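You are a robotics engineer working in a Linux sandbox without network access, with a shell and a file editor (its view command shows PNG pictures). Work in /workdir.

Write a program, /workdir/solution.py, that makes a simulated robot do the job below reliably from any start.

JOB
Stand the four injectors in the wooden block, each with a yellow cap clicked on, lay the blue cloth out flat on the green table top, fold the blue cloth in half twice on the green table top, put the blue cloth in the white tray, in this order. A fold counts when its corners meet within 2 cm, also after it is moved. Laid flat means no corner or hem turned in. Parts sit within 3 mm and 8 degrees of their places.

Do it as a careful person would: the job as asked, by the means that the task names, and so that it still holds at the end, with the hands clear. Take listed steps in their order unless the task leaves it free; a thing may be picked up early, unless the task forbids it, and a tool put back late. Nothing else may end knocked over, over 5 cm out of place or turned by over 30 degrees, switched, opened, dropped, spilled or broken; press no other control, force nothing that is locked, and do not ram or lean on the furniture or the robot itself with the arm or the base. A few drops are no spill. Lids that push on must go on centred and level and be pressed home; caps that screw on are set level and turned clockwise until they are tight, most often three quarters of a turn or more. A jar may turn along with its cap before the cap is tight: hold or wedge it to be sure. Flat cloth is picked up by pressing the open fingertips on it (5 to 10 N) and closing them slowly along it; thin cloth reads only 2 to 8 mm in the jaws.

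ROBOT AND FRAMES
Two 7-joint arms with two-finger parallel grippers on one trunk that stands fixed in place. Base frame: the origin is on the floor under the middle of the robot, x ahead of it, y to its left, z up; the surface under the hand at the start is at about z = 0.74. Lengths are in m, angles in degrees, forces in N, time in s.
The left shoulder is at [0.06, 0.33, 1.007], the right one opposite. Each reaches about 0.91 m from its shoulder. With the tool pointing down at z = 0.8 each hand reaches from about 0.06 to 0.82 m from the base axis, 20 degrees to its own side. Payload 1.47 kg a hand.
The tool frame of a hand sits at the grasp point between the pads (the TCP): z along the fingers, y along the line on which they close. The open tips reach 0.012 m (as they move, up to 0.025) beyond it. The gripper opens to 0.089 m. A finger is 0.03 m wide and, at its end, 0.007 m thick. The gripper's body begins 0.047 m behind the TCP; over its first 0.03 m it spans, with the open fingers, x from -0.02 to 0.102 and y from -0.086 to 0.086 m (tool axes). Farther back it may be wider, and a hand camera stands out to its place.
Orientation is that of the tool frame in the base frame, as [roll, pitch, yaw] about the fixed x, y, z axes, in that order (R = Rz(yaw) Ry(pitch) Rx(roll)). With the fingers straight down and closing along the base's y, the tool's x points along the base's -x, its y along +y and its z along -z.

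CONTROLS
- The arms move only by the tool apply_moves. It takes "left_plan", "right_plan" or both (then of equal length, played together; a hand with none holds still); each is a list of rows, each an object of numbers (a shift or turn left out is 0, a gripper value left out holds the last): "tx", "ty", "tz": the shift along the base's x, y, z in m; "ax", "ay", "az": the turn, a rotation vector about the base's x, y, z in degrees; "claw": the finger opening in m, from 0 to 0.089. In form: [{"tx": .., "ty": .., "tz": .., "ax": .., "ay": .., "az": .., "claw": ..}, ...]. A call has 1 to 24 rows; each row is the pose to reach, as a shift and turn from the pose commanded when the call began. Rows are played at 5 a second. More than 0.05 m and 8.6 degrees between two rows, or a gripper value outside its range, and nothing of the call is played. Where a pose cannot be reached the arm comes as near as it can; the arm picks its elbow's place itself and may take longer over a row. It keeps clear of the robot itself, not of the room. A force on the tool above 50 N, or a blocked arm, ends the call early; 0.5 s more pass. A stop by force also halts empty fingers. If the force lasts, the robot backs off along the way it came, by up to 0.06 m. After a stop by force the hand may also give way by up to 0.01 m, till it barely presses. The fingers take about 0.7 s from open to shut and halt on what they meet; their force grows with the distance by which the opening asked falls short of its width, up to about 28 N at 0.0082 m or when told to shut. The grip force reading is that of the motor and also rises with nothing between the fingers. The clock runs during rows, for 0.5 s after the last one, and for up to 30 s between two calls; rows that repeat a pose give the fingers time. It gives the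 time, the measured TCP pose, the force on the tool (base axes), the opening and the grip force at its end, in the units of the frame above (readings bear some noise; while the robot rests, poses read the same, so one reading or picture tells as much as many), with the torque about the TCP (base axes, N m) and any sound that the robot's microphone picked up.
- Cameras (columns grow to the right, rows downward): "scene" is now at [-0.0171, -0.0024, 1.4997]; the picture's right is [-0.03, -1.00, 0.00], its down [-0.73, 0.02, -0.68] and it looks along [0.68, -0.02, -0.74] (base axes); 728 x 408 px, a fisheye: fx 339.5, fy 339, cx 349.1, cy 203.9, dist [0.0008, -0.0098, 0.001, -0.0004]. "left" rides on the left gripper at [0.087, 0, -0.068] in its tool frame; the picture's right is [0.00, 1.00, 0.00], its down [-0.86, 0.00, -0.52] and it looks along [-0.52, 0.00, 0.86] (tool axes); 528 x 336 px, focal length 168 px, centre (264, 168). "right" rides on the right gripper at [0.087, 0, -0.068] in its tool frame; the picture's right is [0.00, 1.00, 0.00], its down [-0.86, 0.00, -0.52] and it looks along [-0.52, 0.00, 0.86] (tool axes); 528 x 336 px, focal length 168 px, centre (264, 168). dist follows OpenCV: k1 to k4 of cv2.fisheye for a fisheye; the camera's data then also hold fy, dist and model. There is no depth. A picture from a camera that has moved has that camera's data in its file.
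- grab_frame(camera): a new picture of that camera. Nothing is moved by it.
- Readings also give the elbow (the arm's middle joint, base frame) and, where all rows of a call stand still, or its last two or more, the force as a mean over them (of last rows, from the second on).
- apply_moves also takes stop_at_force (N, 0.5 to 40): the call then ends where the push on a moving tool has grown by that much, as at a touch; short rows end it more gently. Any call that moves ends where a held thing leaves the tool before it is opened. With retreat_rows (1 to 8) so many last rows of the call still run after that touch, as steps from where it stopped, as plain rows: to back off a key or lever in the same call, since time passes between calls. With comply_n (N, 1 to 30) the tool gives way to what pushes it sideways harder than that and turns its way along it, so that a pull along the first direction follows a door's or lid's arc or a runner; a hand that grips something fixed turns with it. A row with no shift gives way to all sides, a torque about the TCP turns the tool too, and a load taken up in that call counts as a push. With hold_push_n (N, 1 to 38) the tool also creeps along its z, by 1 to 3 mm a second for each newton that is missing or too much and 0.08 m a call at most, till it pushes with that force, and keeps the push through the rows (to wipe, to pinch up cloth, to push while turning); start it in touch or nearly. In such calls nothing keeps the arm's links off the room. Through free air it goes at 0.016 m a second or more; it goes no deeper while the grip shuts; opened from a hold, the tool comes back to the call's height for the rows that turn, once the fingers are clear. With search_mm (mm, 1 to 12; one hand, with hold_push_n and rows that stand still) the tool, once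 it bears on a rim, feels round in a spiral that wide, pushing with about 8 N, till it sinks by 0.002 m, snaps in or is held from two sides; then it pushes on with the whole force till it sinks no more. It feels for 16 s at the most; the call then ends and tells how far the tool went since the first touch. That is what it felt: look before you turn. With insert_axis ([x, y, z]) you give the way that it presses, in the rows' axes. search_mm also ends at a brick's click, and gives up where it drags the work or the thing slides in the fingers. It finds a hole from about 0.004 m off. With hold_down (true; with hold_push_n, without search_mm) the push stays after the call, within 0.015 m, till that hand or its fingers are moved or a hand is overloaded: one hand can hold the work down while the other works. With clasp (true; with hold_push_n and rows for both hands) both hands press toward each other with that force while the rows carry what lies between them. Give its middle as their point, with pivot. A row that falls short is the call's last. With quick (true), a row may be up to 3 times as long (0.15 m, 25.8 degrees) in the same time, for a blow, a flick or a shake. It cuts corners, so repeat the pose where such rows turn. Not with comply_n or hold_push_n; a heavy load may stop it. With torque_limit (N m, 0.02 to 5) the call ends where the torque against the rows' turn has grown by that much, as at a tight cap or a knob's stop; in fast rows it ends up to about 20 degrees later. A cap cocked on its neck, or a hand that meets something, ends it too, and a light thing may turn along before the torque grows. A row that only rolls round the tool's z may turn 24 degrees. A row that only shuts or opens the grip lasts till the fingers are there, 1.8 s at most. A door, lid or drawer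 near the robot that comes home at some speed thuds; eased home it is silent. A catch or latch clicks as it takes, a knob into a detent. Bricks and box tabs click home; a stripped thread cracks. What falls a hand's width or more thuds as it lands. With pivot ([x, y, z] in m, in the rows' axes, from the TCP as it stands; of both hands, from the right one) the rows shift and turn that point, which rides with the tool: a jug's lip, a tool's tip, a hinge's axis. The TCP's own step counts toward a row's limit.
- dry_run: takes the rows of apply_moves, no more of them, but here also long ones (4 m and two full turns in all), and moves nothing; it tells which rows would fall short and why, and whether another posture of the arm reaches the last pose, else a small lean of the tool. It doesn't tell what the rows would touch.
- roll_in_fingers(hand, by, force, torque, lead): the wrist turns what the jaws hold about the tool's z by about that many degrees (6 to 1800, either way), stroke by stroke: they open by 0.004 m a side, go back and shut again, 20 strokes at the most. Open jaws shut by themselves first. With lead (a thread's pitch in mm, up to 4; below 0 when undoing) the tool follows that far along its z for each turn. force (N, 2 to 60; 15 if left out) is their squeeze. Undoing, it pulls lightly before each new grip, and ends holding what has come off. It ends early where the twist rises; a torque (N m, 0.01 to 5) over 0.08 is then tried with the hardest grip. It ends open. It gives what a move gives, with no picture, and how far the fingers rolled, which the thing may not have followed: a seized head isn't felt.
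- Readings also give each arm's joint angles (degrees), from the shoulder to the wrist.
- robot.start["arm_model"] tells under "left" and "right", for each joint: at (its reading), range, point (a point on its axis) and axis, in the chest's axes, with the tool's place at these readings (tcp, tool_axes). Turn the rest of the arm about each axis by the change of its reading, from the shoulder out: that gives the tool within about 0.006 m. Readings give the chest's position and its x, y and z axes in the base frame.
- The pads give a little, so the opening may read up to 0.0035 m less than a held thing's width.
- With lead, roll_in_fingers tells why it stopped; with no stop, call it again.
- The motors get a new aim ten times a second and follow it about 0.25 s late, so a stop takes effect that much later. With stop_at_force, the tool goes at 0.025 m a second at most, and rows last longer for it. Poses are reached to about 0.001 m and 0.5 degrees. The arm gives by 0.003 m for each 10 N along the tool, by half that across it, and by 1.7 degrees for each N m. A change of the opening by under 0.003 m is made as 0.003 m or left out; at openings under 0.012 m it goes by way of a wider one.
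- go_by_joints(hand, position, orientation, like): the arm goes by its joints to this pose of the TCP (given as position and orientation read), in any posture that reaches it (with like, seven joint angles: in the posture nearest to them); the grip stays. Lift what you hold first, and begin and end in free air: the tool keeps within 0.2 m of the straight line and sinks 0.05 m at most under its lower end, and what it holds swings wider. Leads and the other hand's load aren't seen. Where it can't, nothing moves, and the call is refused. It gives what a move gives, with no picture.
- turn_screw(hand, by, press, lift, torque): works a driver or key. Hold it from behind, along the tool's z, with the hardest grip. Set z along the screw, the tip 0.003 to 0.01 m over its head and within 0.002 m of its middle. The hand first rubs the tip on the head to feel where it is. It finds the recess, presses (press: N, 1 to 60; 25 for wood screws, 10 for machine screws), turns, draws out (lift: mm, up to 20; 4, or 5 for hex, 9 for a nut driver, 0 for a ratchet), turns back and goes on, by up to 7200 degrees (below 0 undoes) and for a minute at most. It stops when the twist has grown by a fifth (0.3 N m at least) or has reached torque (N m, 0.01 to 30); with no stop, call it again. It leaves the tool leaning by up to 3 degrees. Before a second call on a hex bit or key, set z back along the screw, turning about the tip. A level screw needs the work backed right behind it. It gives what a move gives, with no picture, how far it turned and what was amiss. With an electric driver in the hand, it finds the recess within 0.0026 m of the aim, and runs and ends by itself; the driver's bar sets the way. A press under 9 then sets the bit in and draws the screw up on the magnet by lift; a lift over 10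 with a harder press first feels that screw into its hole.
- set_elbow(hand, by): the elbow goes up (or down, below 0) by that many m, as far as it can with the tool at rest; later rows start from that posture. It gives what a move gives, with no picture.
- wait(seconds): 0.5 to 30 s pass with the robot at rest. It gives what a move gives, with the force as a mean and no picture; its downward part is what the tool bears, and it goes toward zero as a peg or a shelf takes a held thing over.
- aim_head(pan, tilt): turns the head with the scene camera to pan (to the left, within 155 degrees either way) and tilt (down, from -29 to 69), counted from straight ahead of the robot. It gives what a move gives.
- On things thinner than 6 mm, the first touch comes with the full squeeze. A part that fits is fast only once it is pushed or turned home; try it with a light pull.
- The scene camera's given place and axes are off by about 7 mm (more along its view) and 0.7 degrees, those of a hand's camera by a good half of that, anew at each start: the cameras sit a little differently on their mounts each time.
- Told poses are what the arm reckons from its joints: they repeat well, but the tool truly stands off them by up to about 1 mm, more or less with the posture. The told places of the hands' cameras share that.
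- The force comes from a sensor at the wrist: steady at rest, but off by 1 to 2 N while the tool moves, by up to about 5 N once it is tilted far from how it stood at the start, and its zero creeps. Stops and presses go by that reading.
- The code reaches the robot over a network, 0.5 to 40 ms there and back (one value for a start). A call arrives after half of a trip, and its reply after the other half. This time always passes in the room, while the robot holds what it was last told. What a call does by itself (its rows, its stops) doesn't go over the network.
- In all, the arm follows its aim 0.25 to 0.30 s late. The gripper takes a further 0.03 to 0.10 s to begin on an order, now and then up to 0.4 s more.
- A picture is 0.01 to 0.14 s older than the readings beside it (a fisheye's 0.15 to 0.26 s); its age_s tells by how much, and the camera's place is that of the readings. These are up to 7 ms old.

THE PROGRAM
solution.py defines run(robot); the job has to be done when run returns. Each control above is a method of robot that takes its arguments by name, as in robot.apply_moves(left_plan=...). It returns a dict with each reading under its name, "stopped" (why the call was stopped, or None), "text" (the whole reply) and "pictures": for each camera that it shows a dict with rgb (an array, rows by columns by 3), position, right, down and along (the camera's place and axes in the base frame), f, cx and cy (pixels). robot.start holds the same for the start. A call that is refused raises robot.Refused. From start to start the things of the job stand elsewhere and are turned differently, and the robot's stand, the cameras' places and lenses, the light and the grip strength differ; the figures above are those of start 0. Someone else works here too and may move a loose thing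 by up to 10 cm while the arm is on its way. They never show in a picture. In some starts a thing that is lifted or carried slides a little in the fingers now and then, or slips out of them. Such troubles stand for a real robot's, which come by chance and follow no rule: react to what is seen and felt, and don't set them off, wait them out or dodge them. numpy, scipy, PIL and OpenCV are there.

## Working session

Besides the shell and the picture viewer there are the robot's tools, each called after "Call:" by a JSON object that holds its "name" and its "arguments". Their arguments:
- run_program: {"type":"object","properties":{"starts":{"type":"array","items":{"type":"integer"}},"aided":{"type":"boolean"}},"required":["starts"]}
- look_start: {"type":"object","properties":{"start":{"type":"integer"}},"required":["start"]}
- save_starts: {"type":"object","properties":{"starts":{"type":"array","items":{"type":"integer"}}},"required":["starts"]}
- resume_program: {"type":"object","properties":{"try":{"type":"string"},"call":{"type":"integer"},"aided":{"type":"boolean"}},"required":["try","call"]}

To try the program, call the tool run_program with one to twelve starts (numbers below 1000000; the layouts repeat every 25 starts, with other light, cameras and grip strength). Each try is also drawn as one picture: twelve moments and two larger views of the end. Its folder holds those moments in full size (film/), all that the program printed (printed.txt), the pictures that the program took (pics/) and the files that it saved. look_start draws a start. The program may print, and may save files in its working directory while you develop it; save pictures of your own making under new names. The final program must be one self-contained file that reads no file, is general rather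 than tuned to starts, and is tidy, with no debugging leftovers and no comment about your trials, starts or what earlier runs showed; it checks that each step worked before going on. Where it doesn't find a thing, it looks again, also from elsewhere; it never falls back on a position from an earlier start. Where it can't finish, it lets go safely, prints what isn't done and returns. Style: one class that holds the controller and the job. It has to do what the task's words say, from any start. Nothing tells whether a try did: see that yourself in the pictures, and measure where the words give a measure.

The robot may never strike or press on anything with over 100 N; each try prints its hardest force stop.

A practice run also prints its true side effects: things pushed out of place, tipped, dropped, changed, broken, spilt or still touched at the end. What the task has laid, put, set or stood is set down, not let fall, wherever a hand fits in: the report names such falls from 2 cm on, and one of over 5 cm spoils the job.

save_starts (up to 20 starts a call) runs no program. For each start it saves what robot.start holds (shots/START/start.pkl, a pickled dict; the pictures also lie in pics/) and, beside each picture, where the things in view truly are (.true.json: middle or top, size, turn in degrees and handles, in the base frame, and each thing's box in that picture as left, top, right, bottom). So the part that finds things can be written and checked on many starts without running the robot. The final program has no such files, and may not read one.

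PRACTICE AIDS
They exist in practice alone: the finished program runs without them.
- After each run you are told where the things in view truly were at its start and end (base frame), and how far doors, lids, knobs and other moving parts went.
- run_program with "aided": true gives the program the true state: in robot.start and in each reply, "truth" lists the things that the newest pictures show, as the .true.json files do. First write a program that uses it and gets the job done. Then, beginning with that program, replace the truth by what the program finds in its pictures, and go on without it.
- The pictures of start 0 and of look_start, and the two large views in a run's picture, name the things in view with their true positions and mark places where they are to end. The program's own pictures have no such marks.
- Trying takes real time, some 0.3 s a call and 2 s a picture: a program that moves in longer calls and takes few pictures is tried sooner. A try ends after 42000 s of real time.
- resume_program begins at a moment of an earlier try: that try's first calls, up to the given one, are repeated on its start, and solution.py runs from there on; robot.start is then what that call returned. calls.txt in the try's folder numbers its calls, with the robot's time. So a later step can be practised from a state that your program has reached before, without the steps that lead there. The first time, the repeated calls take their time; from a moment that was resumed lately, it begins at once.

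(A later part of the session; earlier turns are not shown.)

```bash
cd /workdir && ls && wc -l dev/[0-9]*.py && cat cl.sh cm.sh b.sh && cat dev/e36.py
```

```text
__pycache__
b.sh
cl.sh
cm.sh
data
dev
dev_old
f2.sh
f3.sh
fo.sh
g.sh
km.sh
lg.sh
lg2.sh
p2.sh
pics
pv.sh
pw.sh
q.txt
runs
shots
sm.sh
solution.py
start0
tab.py
v.sh
   103 dev/00_head.py
   119 dev/02_pictures.py
   100 dev/03_shapes.py
   316 dev/04_finding.py
   112 dev/05_planning.py
   100 dev/06_cloth.py
   217 dev/10_motion.py
   167 dev/11_looking.py
   168 dev/12_handling.py
   226 dev/13_injectors.py
   307 dev/14_cloth.py
   165 dev/15_folding.py
  2100 total
#!/bin/bash
# condensed cloth log
python3 - "$@" <<'PY'
import sys,re,glob
for d in sorted(glob.glob('/workdir/runs/'+sys.argv[1]+'*')):
    print('==',d.split('/')[-1]); lo,hi=(int(x) for x in (sys.argv[2:4] or (0,99999))); n=0; taut=[]
    for l in open(d+'/log.txt'):
        l=re.sub(r'array|np.float64','',l.rstrip()); l=re.sub(r' +',' ',l).replace('[ ','[').replace(' ]',']')
        l=re.sub(r'(\.\d{4})\d+',r'\1',l).replace('; the commanded pose is now the measured one','').replace('apply_moves stopped in ','').replace('the held thing left the tool','LOST')
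        if l.startswith(('cal',' File',' ^',' ~')) or l.endswith('can: row 1') or l.startswith(' elbow') or '^^' in l or 'stops so far' in l: continue
        m=re.search(r'#(\d+)',l); n=int(m[1]) if m else n
        if l.startswith(' taut'): w=l.split(); taut.append('%d:%.1f'%(float(w[1])*1000,float(w[2]))); continue
        if taut and lo<=n<=hi: print(' taut',*(taut if len(taut)<5 else [taut[0],'..']+taut[-3:]))
        taut=[]
        if ' pinch ' in l: l=re.sub(r"[{}'():]|, 0\.\d+\]",'',l).replace('left','L').replace('right','R')
        if lo<=n<=hi: print(l[:170])
PY
#!/bin/bash
# montage of cloth pictures: cm.sh RUN scale starts...
python3 - "$@" <<'PY'
import sys,glob,cv2,numpy as np
run,sc=sys.argv[1],float(sys.argv[2]); rows=[]
for s in sys.argv[3:]:
    s,_,r=s.partition(':'); lo,hi=(int(x) for x in (r.split('-') if r else (0,9999)))
    ims=[]
    for f in sorted(glob.glob('/workdir/runs/%s_start%s/c0*.png'%(run,s))):
        n=int(f[-8:-4])
        if lo<=n<=hi:
            i=cv2.resize(cv2.imread(f)[10:235,15:-15],None,fx=sc,fy=sc,interpolation=cv2.INTER_AREA); cv2.putText(i,'%s:%d'%(s,n),(2,10),0,0.35,(0,255,255),1); ims.append(i)
    rows+=ims
cols=int(1500/rows[0].shape[1])
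while len(rows)%cols: rows.append(rows[0]*0)
cv2.imwrite('/workdir/pics/m.png',np.vstack([np.hstack(rows[i:i+cols]) for i in range(0,len(rows),cols)]))
PY
#!/bin/bash
cd /workdir; (cat dev/ecommon.py; echo; cat "$@") > /tmp/x.py; python3 dev/build.py /tmp/x.py; python3 -m py_compile solution.py
def run(robot):
    j=Dbg(robot); j.limit=1000; t0=time.time()
    try:
        j.set_up()
        j.scene.things=[make_thing('injector',h+UP*0.005,UP,(n,i)) for n in ('block','rack') for i,h in enumerate(holes_of(j.scene.boxes[n]))]
        j.put_away_cloth(); j.withdraw()
        print('DONE',j.n,j.state['clock'],time.time()-t0)
    except Exception:
        import traceback; print(traceback.format_exc())
```

```bash
cd /workdir && cat dev/14_cloth.py
```

```text
    # ------------------------------------------------------------------ handling the cloth

    def choose_spot(self):
        """The roomiest place near the table's front edge for the cloth to lie flat."""
        scene, board = self.scene, self.scene.boxes["board"]
        grid = level_grid(at(board.top + [0.1, -0.4, 0], scene.table + 0.008), (0.3, 0.4), 0.005)
        views = [self.watch("right", at(board.top + [0.08, side, 0], scene.table + 0.36), grid[20:-20:20, 20:-20:20].reshape(-1, 3), attitude(0, -15))
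                 for side in (-0.55, -0.4)]
        taken = ndimage.binary_dilation(evidence(views, "gaudy", grid)[0] > 0.45) & (inside_by(scene.edges, grid) > 0.02)
        taken |= np.min([box_distance(box, grid) for box in scene.boxes.values()], axis=0) < 0.003
        room = ndimage.distance_transform_cdt(~taken, metric="chessboard") * 0.005 - CLOTH / 2
        brink = np.abs(inside_by(scene.edges, grid) - CLOTH / 2 - 0.022)
        score = np.minimum(room, 0.04) - 2 * brink - 0.05 * np.abs(grid[..., 1] - board.top[1] + 0.35)
        self.taken = grid[taken]
        self.spot = at(grid[np.unravel_index(np.argmax(score), score.shape)], scene.table)
        if DEBUG: print('spot', self.spot - board.top, room.flat[np.argmax(score)])

    def see_cloth(self, hand="right", near=None, whole=True):
        """Look at the cloth from above, and from other places if it is not all in view."""
        near, cloth = self.spot if near is None else near, None
        for shift in ((0, 0), (0, -0.25), (0.15, 0), (0, 0.15)):
            middle = at(near + at(shift, 0) if cloth is None else cloth.middle, self.scene.table)
            targets = middle + lattice((-0.17, 0, 0.17), (-0.22, 0, 0.22), [0])
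            back = min(0.7 - middle[0], 0)
            views = [self.watch(hand, middle + [back, side, 0.37], targets, attitude(0, -15)) for side in (0.06, -0.06)]
            cloth = find_cloth(views, self.scene)
            if cloth is not None and (not whole or cloth.whole and apart(cloth.middle, middle) < 0.2):
                break
        if cloth is None:
            raise Trouble("the blue cloth is not to be seen on the table")
        cloth.views = views
        return cloth

    def awkwardness(self, hand, poses, opening):
        """The arm's worst strain at some poses, and much more where the hand lacks room there."""
        points = placed(gripper_points(opening), poses)
        fingers = gripper_points(opening)[:, 2] > -0.02
        points[:, fingers, 2] = np.maximum(points[:, fingers, 2], self.scene.table + 0.009)
        gap = clearance(obstacles(self.scene), points).min()
        return max(0.9, *(strain(self.posture(hand, *pose)) for pose in poses)) + 500 * max(0.01 - gap, 0)

    def pinch_pose(self, hand, spot, yaw, opening, pitches=range(-32, 25, 8)):
        """How awkward it is to have both open fingertips just above the table at a spot, and the best pose for it."""
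        options = []
        for pitch in pitches:
            axes = attitude(yaw, pitch)
            place = at(spot, self.scene.table + 0.009 + 0.012 * abs(axes[2, 0])) - axes[:, 2] * tip_reach(opening)
            options.append((self.awkwardness(hand, [(place, axes), (place + UP * 0.07, axes)], opening) + abs(pitch) / 40, (place, axes)))
        return min(options, key=lambda option: option[0])

    def part_arms(self):
        """Take both hands out to their sides, whichever of them is in the other's way."""
        for hand in ("right", "left", "right"):
            self.park(hand)

    def come_down(self, poses, opening):
        """Bring the hands to poses just above the cloth, from their own sides if they meet closely; tell whether they got there."""
        if not all(within_reach(self.posture(hand, *pose), 25) for hand, pose in poses.items()):
            return False
        spare = max(0.16 - np.ptp([place[1] for place, _ in poses.values()]), 0) / 2 * (len(poses) - 1)
        middle = np.mean([place for place, _ in poses.values()], axis=0)
        above = {hand: self.leaning(hand, place + [0, SIDE[hand] * spare, 0.07] + (place - middle) * 3 * spare, axes) for hand, (place, axes) in poses.items()}
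        order = sorted(poses, key=lambda hand: apart(self.position(hand), self.spot))
        for hands in (order, order[::-1]):
            if all(self.travel(hand, above[hand], opening) for hand in hands):
                self.follow({hand: [(place + UP * 0.04, axes)] * bool(spare) + [(place, axes)] for hand, (place, axes) in poses.items()}, step=0.02)
                if all(np.linalg.norm(self.position(hand) - poses[hand][0]) < 0.012 for hand in poses):
                    return True
            self.part_arms()
        return False

    def gather(self, hands, force):
        """Press the open fingertips down, and close them slowly along what they rest on."""
        self.call("apply_moves", **{hand + "_plan": [{}] * 3 for hand in hands}, hold_push_n=force)
        for _ in range(4):
            openings = [*np.arange(min(map(self.width, hands)) - 0.007, 0.0125, -0.007), 0, 0, 0, 0]
            rows = [{"claw": float(width), "tx": 0.0002 * (-1) ** index} for index, width in enumerate(openings)]
            if not self.call("apply_moves", **{hand + "_plan": rows for hand in hands}, hold_push_n=force)["stopped"]:
                break

    def pinch(self, spots, opening=0.046, force=9, tries=3, widths=(0.0015, 0.0095)):
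        """Press the open fingertips on the cloth and close them along it; spots gives each hand its place and yaw."""
        hands = list(spots)
        for wider, aside in ((0, 0), (0.007, 0.003), (0.014, -0.003))[:tries]:
            options = {hand: self.pinch_pose(hand, spot + heading(yaw + 90) * aside, yaw, opening + wider, *pitches)
                       for hand, (spot, yaw, *pitches) in spots.items() if hand in hands}
            if max(cost for cost, _ in options.values()) > 4 or not self.come_down({hand: options[hand][1] for hand in hands}, opening + wider):
                return False
            self.gather(hands, force)
            self.follow({hand: [self.position(hand) + UP * 0.012] for hand in hands}, step=0.01)
            if DEBUG: print('  #%d pinch' % self.n, {hand: ((self.tips(hand) - self.spot).round(3), round(spots[hand][1]), self.width(hand)) for hand in hands})
            hands = [hand for hand in hands if not widths[0] < self.width(hand) < widths[1]]
            if not hands:
                return True
            self.let_go(*hands)
        return False

    def tips(self, hand):
        """Where the shut fingertips are."""
        return self.position(hand) + TIP * self.axes(hand)[:, 2]

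    def has_cloth(self, *hands):
        return all(0.0008 < self.width(hand) < 0.02 for hand in hands)

    def pinch_tip(self, hand, tip, inward, goal, depth=0.031):
        """The spot for a ridge along the middle of a tip, with the yaw from which its heading turns best to the goal."""
        spot, turn = tip + inward * depth, wrap(goal - bearing(inward))
        azimuth = self.azimuth(hand, spot)
        turn += azimuth - self.azimuth(hand, self.spot)
        self.facing[hand] = min((0, 180), key=lambda flip: max(abs(wrap(bearing(inward) + flip - azimuth) + part * turn) for part in (0, 1)))
        return {hand: (spot, bearing(inward) + self.facing[hand])}

    def carry(self, paths, headings, step=0.03, roll=0.0, slant=0.0):
        """Lead the fingertips through their points, the held cloth turned to these headings as far as the wrists allow."""
        poses = {}
        for hand, path in paths.items():
            axes, azimuth = self.axes(hand), self.azimuth(hand, self.position(hand))
            yaw = azimuth + wrap(bearing(axes[:, 0] + np.cross(axes[:, 1], -UP)) - azimuth)
            yaw += wrap(headings[hand] + self.facing[hand] - yaw)
            yaws = [np.clip(yaw, *(self.azimuth(hand, point) + np.array([-155, 155]))) for point in path]
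            poses[hand] = [self.leaning(hand, point, trailing(yaw, roll, slant), TIP) for point, yaw in zip(path, yaws)]
        self.follow(poses, step=step)
        return self.has_cloth(*paths)

    def lift(self, hands, by):
        self.follow({hand: [self.leaning(hand, self.tips(hand) + by, self.axes(hand), TIP)] for hand in hands}, step=0.02)

    def let_go(self, *hands, opening=0.03):
        self.grip(hands, opening)
        backs = {hand: self.position(hand) - self.axes(hand)[:, 2] * 0.045 for hand in hands}
        self.follow({hand: [back, back + UP * 0.05] for hand, back in backs.items()}, step=0.02)

    def release(self):
        """Bring the cloth down well within the table, if a hand still has it, and let go."""
        hands = [hand for hand in HANDS if self.has_cloth(hand)]
        for hand in set(HANDS) - set(hands):
            self.park(hand)
        if hands and max(self.tips(hand)[2] for hand in hands) > self.scene.table + 0.03:
            middle = np.mean([self.tips(hand) for hand in hands], axis=0)
            ways = at(self.spot + [0.03, -0.03, 0], middle[2]) - middle, self.spot + [0.03, -0.03, 0.025] - middle
            self.follow({hand: [self.position(hand) + way for way in ways] for hand in hands}, step=0.03)
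        if hands:
            self.let_go(*hands)
        if "left" in hands:
            self.park("left")

    def tighten(self, most):
        """Draw the hands apart until the cloth between them is taut; give half their distance."""
        way = unit(self.position("left") - self.position("right"))
        self.call("wait", seconds=0.5)
        rest = (self.force("right") - self.force("left")) @ way / 2
        while True:
            half = np.linalg.norm(self.tips("left") - self.tips("right")) / 2
            pull = (self.force("right") - self.force("left")) @ way / 2 - rest
            if DEBUG: print('   taut %.4f %.2f' % (half, pull), self.width("left"), self.width("right"))
            if pull > 0.8 or half > most or not self.has_cloth(*HANDS):
                return half
            if not self.follow({hand: [self.position(hand) + way * SIDE[hand] * 0.003] for hand in HANDS}):
                return half

    def clear_until(self, start, end):
        """The farthest point on the way from start to end that leaves room for the fingers."""
        points = start + np.linspace(0, 1, 41)[:, None] * (end - start)
        room = np.minimum(np.linalg.norm(points[:, None, :2] - self.taken[:, :2], axis=2).min(axis=1) - 0.03, inside_by(self.scene.edges, points) - 0.012)
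        blocked = np.flatnonzero(room < min(room[0], 0))
        return points[blocked[0] - 1] if len(blocked) else end

    def stroke_poses(self, hand, start, end, way, lean):
        """The poses with the shut fingertips just above the ends of a stroke, broadside to a direction and leaning that way."""
        options = []
        for shorter, side, tilt in product((0, 0.02, 0.04, 0.06), (90, -90), (lean, lean - 15, lean - 30)):
            axes = spin(np.cross(UP, [max(way[0], 0), way[1], 0]) * np.radians(tilt)) @ attitude(bearing(way) + side)
            poses = [self.leaning(hand, at(spot, self.scene.table + 0.009), axes, TIP) for spot in (start - way * shorter, end)]
            twist = abs(wrap(bearing(way) + side - self.azimuth(hand, start)))
            options.append((self.awkwardness(hand, poses, 0.0) + 40 * shorter + (lean - tilt) / 40 + twist / 400, poses))
        return min(options, key=lambda option: option[0])[1]

    def sweep(self, paths, force=7):
        """Press the shut fingertips on the cloth at the first poses of their paths, and draw them along the others."""
        if not self.come_down({hand: path[0] for hand, path in paths.items()}, 0.0):
            return
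        self.call("apply_moves", **{hand + "_plan": [{}] * 3 for hand in paths}, hold_push_n=force)
        self.follow({hand: [(place + UP * (self.position(hand) - path[0][0]), axes) for place, axes in path[1:]] for hand, path in paths.items()},
                    step=0.015, hold_push_n=force, stop_at_force=18)
        if DEBUG: print('  #%d drag' % self.n, *[(hand[0], ((paths[hand][0][0] - self.spot)[:2] * 1000).round(), ((self.tips(hand) - self.spot) * 1000).round(), self.force(hand).round()) for hand in paths], self.state["stopped"] or '')
        self.lift(paths, UP * 0.07)

    def drag(self, strokes):
        """Draw the cloth along in straight strokes; strokes gives each hand its start and end."""
        middle, paths = np.mean([start for start, _ in strokes.values()], axis=0), {}
        for hand, (start, end) in strokes.items():
            way, lean = (start - middle, 12) if len(strokes) > 1 else (end - start, 0)
            paths[hand] = self.stroke_poses(hand, start, self.clear_until(start, end), unit(at(way, 0)), lean)
        self.sweep(paths)

    def rim_spot(self, cloth, way):
        """A place on the table just within the cloth's rim, as far out in a direction as there is one."""
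        outline = cloth.outline[inside_by(self.scene.edges, cloth.outline) > 0]
        offsets = outline - cloth.middle
        rim = outline[np.argmax(offsets @ way - 0.3 * np.abs(offsets @ np.cross(UP, way)))]
        return rim + inward_from(cloth, rim) * 0.02

    def fetch(self, cloth):
        """Drag the cloth by its rim across its spot, or lift it there from the tray or the board."""
        if min(box_distance(box, cloth.middle) for box in self.scene.boxes.values()) > 0.04:
            way = unit(at(self.spot + [0.04, 0, 0] - cloth.middle, 0))
            self.drag({"right": (self.rim_spot(cloth, heading(bearing(way) + 20)), self.spot + [0.04, 0, 0] + way * 0.09)})
            return
        self.park("right")
        spot = min((cloth.middle, *(cloth.middle + cloth.corners) / 2), key=lambda spot: self.pinch_pose("left", spot, 0, 0.046)[0])
        self.facing["left"] = 0
        if self.pinch({"left": (spot, 0)}, widths=(0.0015, 0.02)):
            self.carry({"left": [spot + [-0.03, -0.03, 0.3], self.spot + [0.15, 0, 0.3], self.spot + [0, -0.1, 0.02]]}, {"left": 0})

    def pull_out(self, cloth, direction, other=None):
        """Draw two places of the cloth's rim, opposite ones if no other is named, toward where they belong when it lies flat."""
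        ways = dict(zip(HANDS, (heading(direction), heading(direction + 180 if other is None else other))))
        self.drag({hand: (self.rim_spot(cloth, way), self.spot + way * (CLOTH / 2 - 0.012) / np.abs(way).max()) for hand, way in ways.items()})

    def take_edge(self, cloth, edge):
        """Pinch the two corners at the ends of an edge."""
        spots = {}
        for hand, tip in zip(HANDS, edge):
            spots.update(self.pinch_tip(hand, tip, inward_from(cloth, tip), -SIDE[hand] * 135))
        return self.pinch(spots)

    def carry_edge(self, middles, half, turn=0.0):
        """Lead the middle of the edge that the hands hold through these points, turned so far from lying across."""
        return self.carry({hand: [middle + heading(turn + 90) * SIDE[hand] * half for middle in middles] for hand in HANDS},
                          {hand: turn - SIDE[hand] * 135 for hand in HANDS})

    def lay_flat(self):
        """Let the cloth hang from two corners in front of the table, and draw it on over the edge, which combs it out."""
        left, right = map(self.tips, HANDS)
        half, turn = min(apart(left, right) / 2 - 0.005, 0.118), wrap(bearing(left - right) - 90)
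        middle, brink = at((left + right) / 2, self.spot[2]), self.spot - [inside_by(self.scene.edges, self.spot), 0, 0]
        self.lift(HANDS, UP * 0.04)
        for part in (0.0, 0.33, 0.67, 1.0):
            if not self.carry_edge([middle + (self.spot - middle) * part + UP * (0.15 + 0.18 * part)], half, turn * (1 - part)):
                return False
        half = self.tighten(0.15)
        path = [(-0.035, 0.33), (-0.035, 0.14), (0.04, 0.07), (0.14, 0.03), (0.25, 0.012)]
        return self.carry_edge([brink + [x, 0, z] for x, z in path] + [self.spot + [0.135, 0, 0.005]], half)

    def shake_out(self, cloth):
        """Let the cloth hang from one corner, so that its folds fall open, and draw it on to the table again."""
        tip = min(cloth.corners, key=lambda corner: corner[0] + corner[1])
        if self.pinch(self.pinch_tip("right", tip, inward_from(cloth, tip), 90), 0.04, 5):
            path = [(0, -0.08, 0.2), (0, 0.08, 0.46), (0, 0.08, 0.4), (0.02, -0.05, 0.15), (0.03, -0.2, 0.02)]
            self.carry({"right": [self.spot + point for point in path]}, {"right": 90})

    def turn_cloth(self, cloth, way):
        """Turn the cloth on the table by a quarter, to the left (1) or to the right (-1)."""
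        paths = {}
        for hand in HANDS:
            radius = SIDE[hand] * np.clip(extent(cloth, cloth.middle, heading(90 - 45 * way) * SIDE[hand]) - 0.04, 0.07, 0.15)
            paths[hand] = [self.leaning(hand, at(middle + heading(90 + turn) * radius, self.scene.table + 0.009),
                                        attitude(self.azimuth(hand, self.spot) + turn), TIP)
                           for middle, turn in zip(np.linspace(cloth.middle, self.spot, 7), np.linspace(-45, 45, 7) * way)]
        self.sweep(paths)

    def wipe_hem(self, cloth):
        """Slide the cloth's near side out over the table's edge and back, which turns out a hem that lies under it."""
        starts = cloth.middle + (edge_of(cloth, -1) - cloth.middle) * [0.55, 0.7, 0]
        self.drag({hand: (start, start - [0.1, 0, 0]) for hand, start in zip(HANDS, starts)})
        self.release()
        self.pull_out(self.see_cloth(), 45, -45)

    def spread_cloth(self, folded):
        """Pull the cloth out, comb it over the table's edge, wipe out its hems and square it up, until it lies flat at its spot."""
        squares, pulls, combs, wipes, diagonal, way, combed = 0, 0, 0, 0, 0, 0, np.nan
        targets = self.spot + np.array([heading(angle) for angle in (-135, -45, 45, 135)]) * CLOTH / np.sqrt(2)
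        for step in range(100):
            cloth = self.see_cloth()
            misses, edge = np.linalg.norm(cloth.corners - targets, axis=1), best_edge(cloth, combed)
            ready = edge and (pulls >= 4 or cloth.share > 0.7) and edge.cost < 2.2 + 0.1 * pulls ** 2
            if DEBUG: print('  flat %.4f' % unflatness(cloth), (misses * 1000).round(), edge and (round(edge.cost, 1), round(edge.turn)))
            if unflatness(cloth) < min(0.0055 + 0.001 * squares + 0.0005 * combs, 0.0105) and misses.max() < 0.025:
                return cloth
            if apart(cloth.middle, self.spot) > 0.14:
                self.fetch(cloth)
            elif folded or pulls > 8:
                self.shake_out(cloth)
                folded, pulls, combed = False, 0, np.nan
            elif cloth.share > (0.8 if squares < 2 else 0.92) and misses.max() < 0.08 and squares < 4:
                diagonal = 1 - diagonal if squares else np.argmax(misses[:2] + misses[2:])
                self.pull_out(cloth, 45 + 90 * diagonal)
                squares += 1
            elif combs and not pulls and wipes < 4 and cloth.share > 0.8 and unflatness(cloth) < 0.05:
                way = way or np.sign(np.argmax(np.linalg.norm(cloth.corners - cloth.frame, axis=1)) - 1.5)
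                self.turn_cloth(cloth, way)
                self.release()
                self.wipe_hem(self.see_cloth())
                squares, wipes, combed = 1, wipes + 1, combed + 90 * way
            elif ready and abs(edge.turn) > 105:
                self.turn_cloth(cloth, -np.sign(edge.turn))
                pulls, combed = pulls + 1, combed - 90 * np.sign(edge.turn)
            elif ready and self.take_edge(cloth, edge.ends):
                self.lay_flat()
                squares, pulls, combs, wipes, way, combed = 0, 0, combs + 1, 0, 0, 0
            else:
                self.release()
                self.pull_out(cloth, (25, 160, 70, 115)[step % 4])
                pulls += 1
            self.release()
        raise Trouble("the blue cloth does not come to lie flat")
```

```bash
cd /workdir && cat dev/15_folding.py
```

```text
    # ------------------------------------------------------------------ folding the cloth

    def first_fold(self, cloth):
        """Lift the cloth by the middles of two sides and draw it down doubled, with the crease ahead."""
        end = self.spot + [0.015, 0, 0]
        left, right = (edge_of(cloth, 1) + edge_of(cloth, -1)) / 2
        along = unit(right - left)
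        self.facing, headings = dict.fromkeys(HANDS, 0), dict.fromkeys(HANDS, -90)
        if self.pinch({"left": (left + along * 0.018, bearing(along)), "right": (right - along * 0.018, bearing(along))}):
            half = apart(*map(self.tips, HANDS)) / 2
            self.lift(HANDS, UP * 0.08)
            brink = -inside_by(self.scene.edges, end)
            path = [(brink - 0.03, 0.19), (brink - 0.03, 0.1), (-0.1, 0.065), (-0.04, 0.025), (0, 0.011)]
            if self.carry({hand: [end + [x, SIDE[hand] * half, z] for x, z in path] for hand in HANDS}, headings, 0.025, -22):
                self.let_go(*HANDS, opening=0.022)
        self.release()

    def pull_straight(self):
        """Draw the ridge of a pinch out of both layers of the doubled cloth."""
        for way in (1, -1):
            cloth = self.see_cloth()
            ends, opposite = edge_of(cloth, way), edge_of(cloth, -way)
            spots = ends + (opposite - ends) * 0.15
            along = unit(spots[0] - spots[1])
            self.drag({hand: (spot - SIDE[hand] * along * 0.045, spot - SIDE[hand] * along * 0.01) for hand, spot in zip(HANDS, spots)})
            self.release()

    def second_fold(self, cloth):
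        """Lift the doubled cloth by its middle and draw it down doubled again, with the crease to the left."""
        corners, ends = edge_of(cloth, -1), edge_of(cloth, 1)
        across = unit(corners[0] - corners[1] + ends[0] - ends[1])
        middle = 0.57 * corners.mean(axis=0) + 0.43 * ends.mean(axis=0) - across * 0.001
        self.park("right")
        held = self.pinch({"left": (middle, bearing(across) - 90, (0, -6, 6))}, 0.068, tries=1, widths=(0.003, 0.015))
        if held:
            end = self.spot + [np.clip(0.48 - self.spot[0], -0.06, 0.03), 0.03, 0]
            path = (-0.25, 0.146, 0), (-0.25, 0.133, 0), (-0.17, 0.101, 22), (-0.125, 0.071, 36), (-0.08, 0.027, 45), (-0.045, 0.012, 45), (0.01, 0.009, 45)
            self.lift(["left"], UP * 0.14)
            if self.has_cloth("left"):
                self.follow({"left": [self.leaning("left", end + [0, y, z], trailing(0, -roll), TIP, 40) for y, z, roll in path]}, step=0.025)
        self.release()
        if not held:
            self.pull_straight()

    def fold_twice(self, cloth):
        """Fold the flat cloth and measure it after each fold; give the cloth as it then lies."""
        self.first_fold(cloth)
        cloth = self.see_cloth()
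        for _ in range(3):
            if DEBUG: print('  mis1 %.4f' % misfold(cloth, (CLOTH / 2, CLOTH)))
            if misfold(cloth, (CLOTH / 2, CLOTH)) > 0.012:
                break
            self.second_fold(cloth)
            cloth = self.see_cloth()
        if DEBUG: print('  mis2 %.4f' % misfold(cloth, (CLOTH / 2, CLOTH / 2)))
        return cloth

    # ------------------------------------------------------------------ the tray

    def see_tray(self, cloth):
        """Look at the tray and at the cloth anew with the left hand's camera."""
        tray = self.scene.boxes["tray"]
        targets = tray.top + lattice((-0.14, 0, 0.14), (-0.14, 0, 0.14), [0])
        self.follow_box([self.watch("left", tray.top + [-0.15, side, 0.3], targets, attitude(0, -30)) for side in (0.05, -0.1)], "tray", 0.12)
        return self.scene.boxes["tray"], self.see_cloth("left", cloth.middle, whole=False)

    def spread_fingers(self, way, opening):
        """Press the left hand's shut fingertips down and slide one of them away, which draws the ridge between them flat."""
        self.call("apply_moves", left_plan=[{}] * 3, hold_push_n=6)
        for _ in range(4):
            start = self.width("left")
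            rows = [dict(zip(("tx", "ty", "claw"), map(float, np.r_[way[:2] * (width - start) * 0.55, width])))
                    for width in [*np.arange(max(start + 0.007, 0.014), opening, 0.007), opening, opening]]
            if not self.call("apply_moves", left_plan=rows, hold_push_n=6)["stopped"]:
                break

    def way_into_tray(self):
        """The points that lead over the tray's right rim, none farther out than need be, and the pitch that reaches the last."""
        tray = self.scene.boxes["tray"]
        points = [at(tray.top, self.scene.table) + tray.turn @ [-0.021, y, z] for y, z in ((-0.19, 0.04), (-0.13, 0.05), (-0.03, 0.05), (0.02, 0.016))]
        shoulder = self.chest + self.models["left"].point[0]
        reach = max(apart(points[-1], shoulder), 0.72)
        points = [point - heading(self.azimuth("left", point)) * max(apart(point, shoulder) - reach, 0) for point in points]
        for pitch in range(0, -40, -3):
            axes = attitude(tray.yaw, pitch)
            if within_reach(self.posture("left", points[-1] - TIP * axes[:, 2], axes), 45):
                break
        return points, pitch

    def draw_in(self, crease, outward):
        """Pinch up all layers beside the crease, draw the cloth over the tray's rim and spread it out inside."""
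        tray, opening, (points, pitch) = self.scene.boxes["tray"], 0.064, self.way_into_tray()
        spot = crease + outward * (0.004 - opening / 2) + np.cross(UP, outward) * 0.011
        if self.pinch({"left": (spot, bearing(outward) - 90, range(pitch, -45, -6))}, opening, tries=1, widths=(0.0035, 0.02)):
            axes = spin(UP * np.radians(tray.yaw + 90 - bearing(outward))) @ self.axes("left")
            ahead = [point for point in points[:-1] if (point - spot) @ tray.turn[:, 1] > 0.03] + points[-1:]
            self.follow({"left": [self.position("left") + outward * 0.025 + UP * 0.005,
                                  *(self.leaning("left", point, axes, TIP, 30) for point in ahead)]}, step=0.018)
            if self.has_cloth("left") and apart(self.tips("left"), points[-1]) < 0.02:
                self.spread_fingers(tray.turn[:, 1], opening + 0.005)
            self.let_go("left", opening=max(self.width("left"), 0.03))

    def put_in_tray(self, cloth):
        """Bring the folded cloth into the tray, taking it anew where it slips; tell whether it lies there folded."""
        self.park("right")
        for _ in range(7):
            tray, cloth = self.see_tray(cloth)
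            crease, outward = crease_of(cloth)
            spare = (tray.half - np.abs((cloth.outline - tray.top) @ tray.turn))[:, :2].min(axis=1)
            over = (tray.half - np.abs((crease - tray.top) @ tray.turn))[:2].min()
            if DEBUG: print('  tray spare %.3f %.3f over %.3f mis %.4f' % (spare.min(), spare.max(), over, misfold(cloth, (CLOTH / 2, CLOTH / 2))), tray.top, tray.yaw)
            if spare.min() > 0.003 or not is_folded(cloth, 0.045):
                return is_folded(cloth, 0.028)
            if -0.025 < over < 0.075:
                start, (first, *_, last) = crease - outward * 0.125, self.way_into_tray()[0]
                self.drag({"left": (start, start + unit(at(first - last, 0)) * (0.05 + over))})
            else:
                self.draw_in(crease, outward)
        return False

    def put_away_cloth(self):
        """Spread, fold and put away the cloth, beginning anew where a fold comes out askew."""
        self.scene.heaps = []
        self.park("left")
        self.choose_spot()
        folded = False
        for _ in range(6):
            self.steps_done = 1
            cloth = self.spread_cloth(folded)
            self.steps_done = 2
            cloth = self.fold_twice(cloth)
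            if is_folded(cloth, 0.02):
                self.steps_done = 3
                if self.put_in_tray(cloth):
                    return
                self.park("left")
            folded = cloth.share < 0.7
        raise Trouble("the blue cloth does not stay folded with its corners together")

    # ------------------------------------------------------------------ the job

    def withdraw(self):
        """Set down what a hand still holds, put back what was slid aside, and take both hands clear."""
        for hand in HANDS:
            if 0.0008 < self.width(hand) < 0.027:
                self.move(hand, at(self.position(hand), self.scene.table + 0.03), step=0.005, stop_at_force=4)
                self.let_go(hand, opening=0.036)
        self.slide_back()
        self.part_arms()

    def do(self):
        try:
            self.set_up()
            self.stand_injectors()
            self.put_away_cloth()
            print("Done: " + "; ".join(STEPS) + ".")
        except Exception as trouble:
            if DEBUG: import traceback; print(traceback.format_exc())
            print(f"Stopped, as {trouble}. Not done: " + "; ".join(STEPS[self.steps_done:]) + ".")
        self.withdraw()


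def run(robot):
    Job(robot).do()
```

```bash
cd /workdir && cat dev/06_cloth.py && cat dev/00_head.py
```

```text
# ---------------------------------------------------------------------- the cloth's outline

def find_cloth(views, scene):
    """The patch of the table that all views show blue: its points, outline and share of the whole cloth."""
    step = 0.002
    grid = level_grid(at(scene.boxes["board"].top + [0.15, -0.38, 0], scene.table + 0.003), (0.4, 0.56), step)
    shown, count = np.ones(grid.shape[:2]), np.zeros(grid.shape[:2])
    for view in views:
        pixels = project(view, grid)
        seen = sample(view.free, pixels) > 0.99
        shown, count = np.where(seen, np.minimum(shown, sample(view.maps["cloth"], pixels)), shown), count + seen
    mask = (shown > 0.5) & (count > 0) & (inside_by(scene.edges, grid) > -0.015) & (box_distance(scene.boxes["basket"], grid) > 0.03)
    labels, _ = ndimage.label(ndimage.binary_opening(mask))
    sizes = np.bincount(labels.ravel())[1:]
    if not len(sizes) or sizes.max() * step ** 2 < 0.04 * CLOTH ** 2:
        return None
    mask = ndimage.binary_fill_holes(labels == 1 + np.argmax(sizes))
    columns, rows = max(cv2.findContours(mask.astype(np.uint8), cv2.RETR_EXTERNAL, cv2.CHAIN_APPROX_NONE)[0], key=len)[:, 0].T
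    cloth = Record(points=grid[mask], outline=grid[rows, columns], share=mask.sum() * (step / CLOTH) ** 2,
                   whole=count[ndimage.binary_dilation(mask, iterations=2)].min() > 0)
    cloth.middle = cloth.points.mean(axis=0)
    box = cv2.boxPoints(cv2.minAreaRect(cloth.outline[:, :2].astype(np.float32)))
    cloth.frame = np.array(sorted((at(corner, grid[0, 0, 2]) for corner in box), key=lambda corner: bearing(corner - cloth.middle)))
    sides = [unit(b - a) for a, b in zip(cloth.frame, np.roll(cloth.frame, -1, axis=0))]
    cloth.corners = np.array([cloth.outline[np.argmax(cloth.outline @ (before - after))] for before, after in zip(np.roll(sides, 1, axis=0), sides)])
    return cloth


def inward_from(cloth, tip, reach=0.06):
    """The direction from a tip of the outline into the cloth."""
    return unit(cloth.points[np.linalg.norm(cloth.points - tip, axis=1) < reach].mean(axis=0) - tip)


def edge_of(cloth, way):
    """The two far (1) or near (-1) corners, the left one first."""
    corners = cloth.corners[np.argsort(-way * cloth.corners[:, 0])[:2]]
    return corners[np.argsort(-corners[:, 1])]


def crease_of(cloth):
    """The middle of the folded cloth's left side, and the direction in which that side faces."""
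    outward, middle = heading(wrap(bearing(cloth.frame[1] - cloth.frame[0]), 90) + 90), cloth.frame.mean(axis=0)
    return middle + outward * extent(cloth, middle, outward), outward


def extent(cloth, start, way):
    """How far the cloth reaches from a place in a direction."""
    offsets = cloth.outline - start
    return (offsets @ way)[np.abs(offsets @ np.cross(UP, way)) < 0.02].max(initial=0)


def sharp_tips(cloth):
    """The tips of the outline, clockwise, each with the angle that the cloth fills around it."""
    outline = cloth.outline[::2]
    distances = np.linalg.norm(outline[:, None, :2] - cloth.points[::3, :2], axis=2)
    area = 3 * cloth.share * CLOTH ** 2 / len(cloth.points)
    angles = np.mean([(distances < reach).sum(axis=1) * area / (np.pi * reach ** 2) * 360 for reach in (0.025, 0.05)], axis=0)
    near = np.linalg.norm(outline[:, None] - outline, axis=2) < 0.03
    tips = [(outline[index], angles[index]) for index in range(len(outline))
            if angles[index] < 145 and index == np.argmin(np.where(near[index], angles, 360))]
    return sorted(tips, key=lambda tip: -bearing(tip[0] - cloth.middle))


def whole_edges(cloth):
    """Pairs of tips that may be the ends of one side, each with a cost; the left end first, as seen from the cloth."""
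    edges = []
    for (left, left_angle), (right, right_angle) in permutations(sharp_tips(cloth), 2):
        outward = np.cross(UP, unit(right - left))
        beyond = ((cloth.points - left) @ outward > 0.01).mean()
        cost = abs(apart(left, right) - CLOTH) / 0.02 + (abs(left_angle - 100) + abs(right_angle - 100)) / 20 + beyond / 0.04
        edges.append(Record(ends=(left, right), turn=bearing(outward), cost=cost))
    return edges


def best_edge(cloth, combed):
    """The likeliest whole side, or None; one that faces the robot counts less, and so does the one last combed from."""
    edges = whole_edges(cloth)
    for edge in edges:
        edge.cost += 1.0 * (abs(edge.turn) > 105) + 2.5 * (abs(wrap(edge.turn - combed)) < 45)
    return min(edges, key=lambda edge: edge.cost, default=None)


def unflatness(cloth):
    """How far the outline falls short of the whole square: at its corners, in its size, or on average along two sides."""
    sizes = np.linalg.norm(cloth.frame[:2] - cloth.frame[1:3], axis=1)
    missing = sizes.prod() - cloth.share * CLOTH ** 2
    return max(np.linalg.norm(cloth.corners - cloth.frame, axis=1).max(), CLOTH + 0.003 - sizes.min(), missing / (2 * CLOTH))


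def misfold(cloth, size):
    """How far the sides of the outline differ from those of a cloth folded to this depth and width."""
    sides = [np.linalg.norm(corners - np.roll(corners, -1, axis=0), axis=1).reshape(2, 2) for corners in (cloth.corners, cloth.frame)]
    return np.abs(np.vstack(sides) - size - 0.003).max()


def is_folded(cloth, within):
    return misfold(cloth, (CLOTH / 2, CLOTH / 2)) < within


"""Stand four capped injectors in the block, then spread, fold and put away the blue cloth."""
from functools import lru_cache
from itertools import combinations, permutations, product
from types import SimpleNamespace as Record

import cv2
import numpy as np
from scipy import ndimage
from scipy.optimize import least_squares, minimize
from scipy.spatial.transform import Rotation

STEPS = ("stand the injectors in the block with their caps clicked on", "lay the blue cloth out flat",
         "fold it in half twice", "put it in the white tray")
HANDS = ("left", "right")
OTHER = {"left": "right", "right": "left"}
SIDE = {"left": 1.0, "right": -1.0}
UP = np.array([0.0, 0.0, 1.0])
DOWN = np.diag([1.0, -1.0, -1.0])
OPEN = 0.089
TIP = 0.025
CLOTH = 0.31
ROOMY, TIGHT = 0.0028, 0.001
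CAMERA_AT = np.array([0.087, 0.0, -0.068])
CAMERA_AXES = np.array([[0.0, 1.0, 0.0], [-0.8557, 0.0, -0.5175], [-0.5175, 0.0, 0.8557]]).T
TABLE_COLOUR = np.array([86, 110, 90], np.float32)


class Trouble(Exception):
    """A step could not be done."""


# ---------------------------------------------------------------------- geometry

def unit(v):
    v = np.asarray(v, float)
    return v / max(np.linalg.norm(v), 1e-12)


def apart(a, b):
    """The level distance between two places."""
    return float(np.hypot(a[0] - b[0], a[1] - b[1]))


def heading(degrees):
    return np.array([np.cos(np.radians(degrees)), np.sin(np.radians(degrees)), 0.0])


def bearing(v):
    return float(np.degrees(np.arctan2(v[1], v[0])))


def wrap(degrees, period=360.0):
    return (degrees + period / 2) % period - period / 2


def at(xy, z):
    return np.array([xy[0], xy[1], z], float)


def spin(vector):
    """The rotation matrix of a rotation vector in radians."""
    return cv2.Rodrigues(np.asarray(vector, float))[0]


def attitude(yaw, pitch=0.0, roll=0.0):
    """Tool axes, counted from fingers down and camera ahead; a pitch below 0 points the fingers ahead."""
    return Rotation.from_euler("ZYX", [yaw, pitch, roll], degrees=True).as_matrix() @ DOWN


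def trailing(yaw, roll, slant=0.0):
    """Tool axes rolled to let a cloth trail from the fingers, which slant toward the camera within the cloth's plane."""
    return Rotation.from_euler("ZXY", [yaw, roll, -slant], degrees=True).as_matrix() @ DOWN


def tip_reach(opening):
    """How far the fingertips stand beyond the TCP at this opening."""
    return -0.030 + np.sqrt(0.055 ** 2 - (opening / 2 - 0.009) ** 2)


def arm_chain(model, joints):
    """The tool's place and axes in the chest's frame, the Jacobian and the joints' places, at these joint angles."""
    turn, shift, points, axes = np.eye(3), np.zeros(3), [], []
    for point, axis, change in zip(model.point, model.axis, np.radians(joints - model.at)):
        points.append(turn @ point + shift)
        axes.append(turn @ axis)
        turn = turn @ spin(axis * change)
        shift = points[-1] - turn @ point
    place = turn @ model.tcp + shift
    return place, turn @ model.tool_axes.T, np.hstack([np.cross(axes, place - points), axes]).T, points


def strain(joints):
    """0 for a posture at ease, 1 and more near a joint's end, full stretch or the straight wrist."""
    if joints is None:
        return np.inf
    return max(0.0, (-joints[1] - 30) / 35, (joints[3] - 130) / 30, (75 - joints[3]) / 35,
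               (abs(joints[4]) - 60) / 60, (50 - joints[5]) / 30, (joints[5] - 125) / 30,
               (abs(joints[6]) - 125) / 40)


def within_reach(joints, elbow=58):
    return joints is not None and elbow < joints[3] < 164
```

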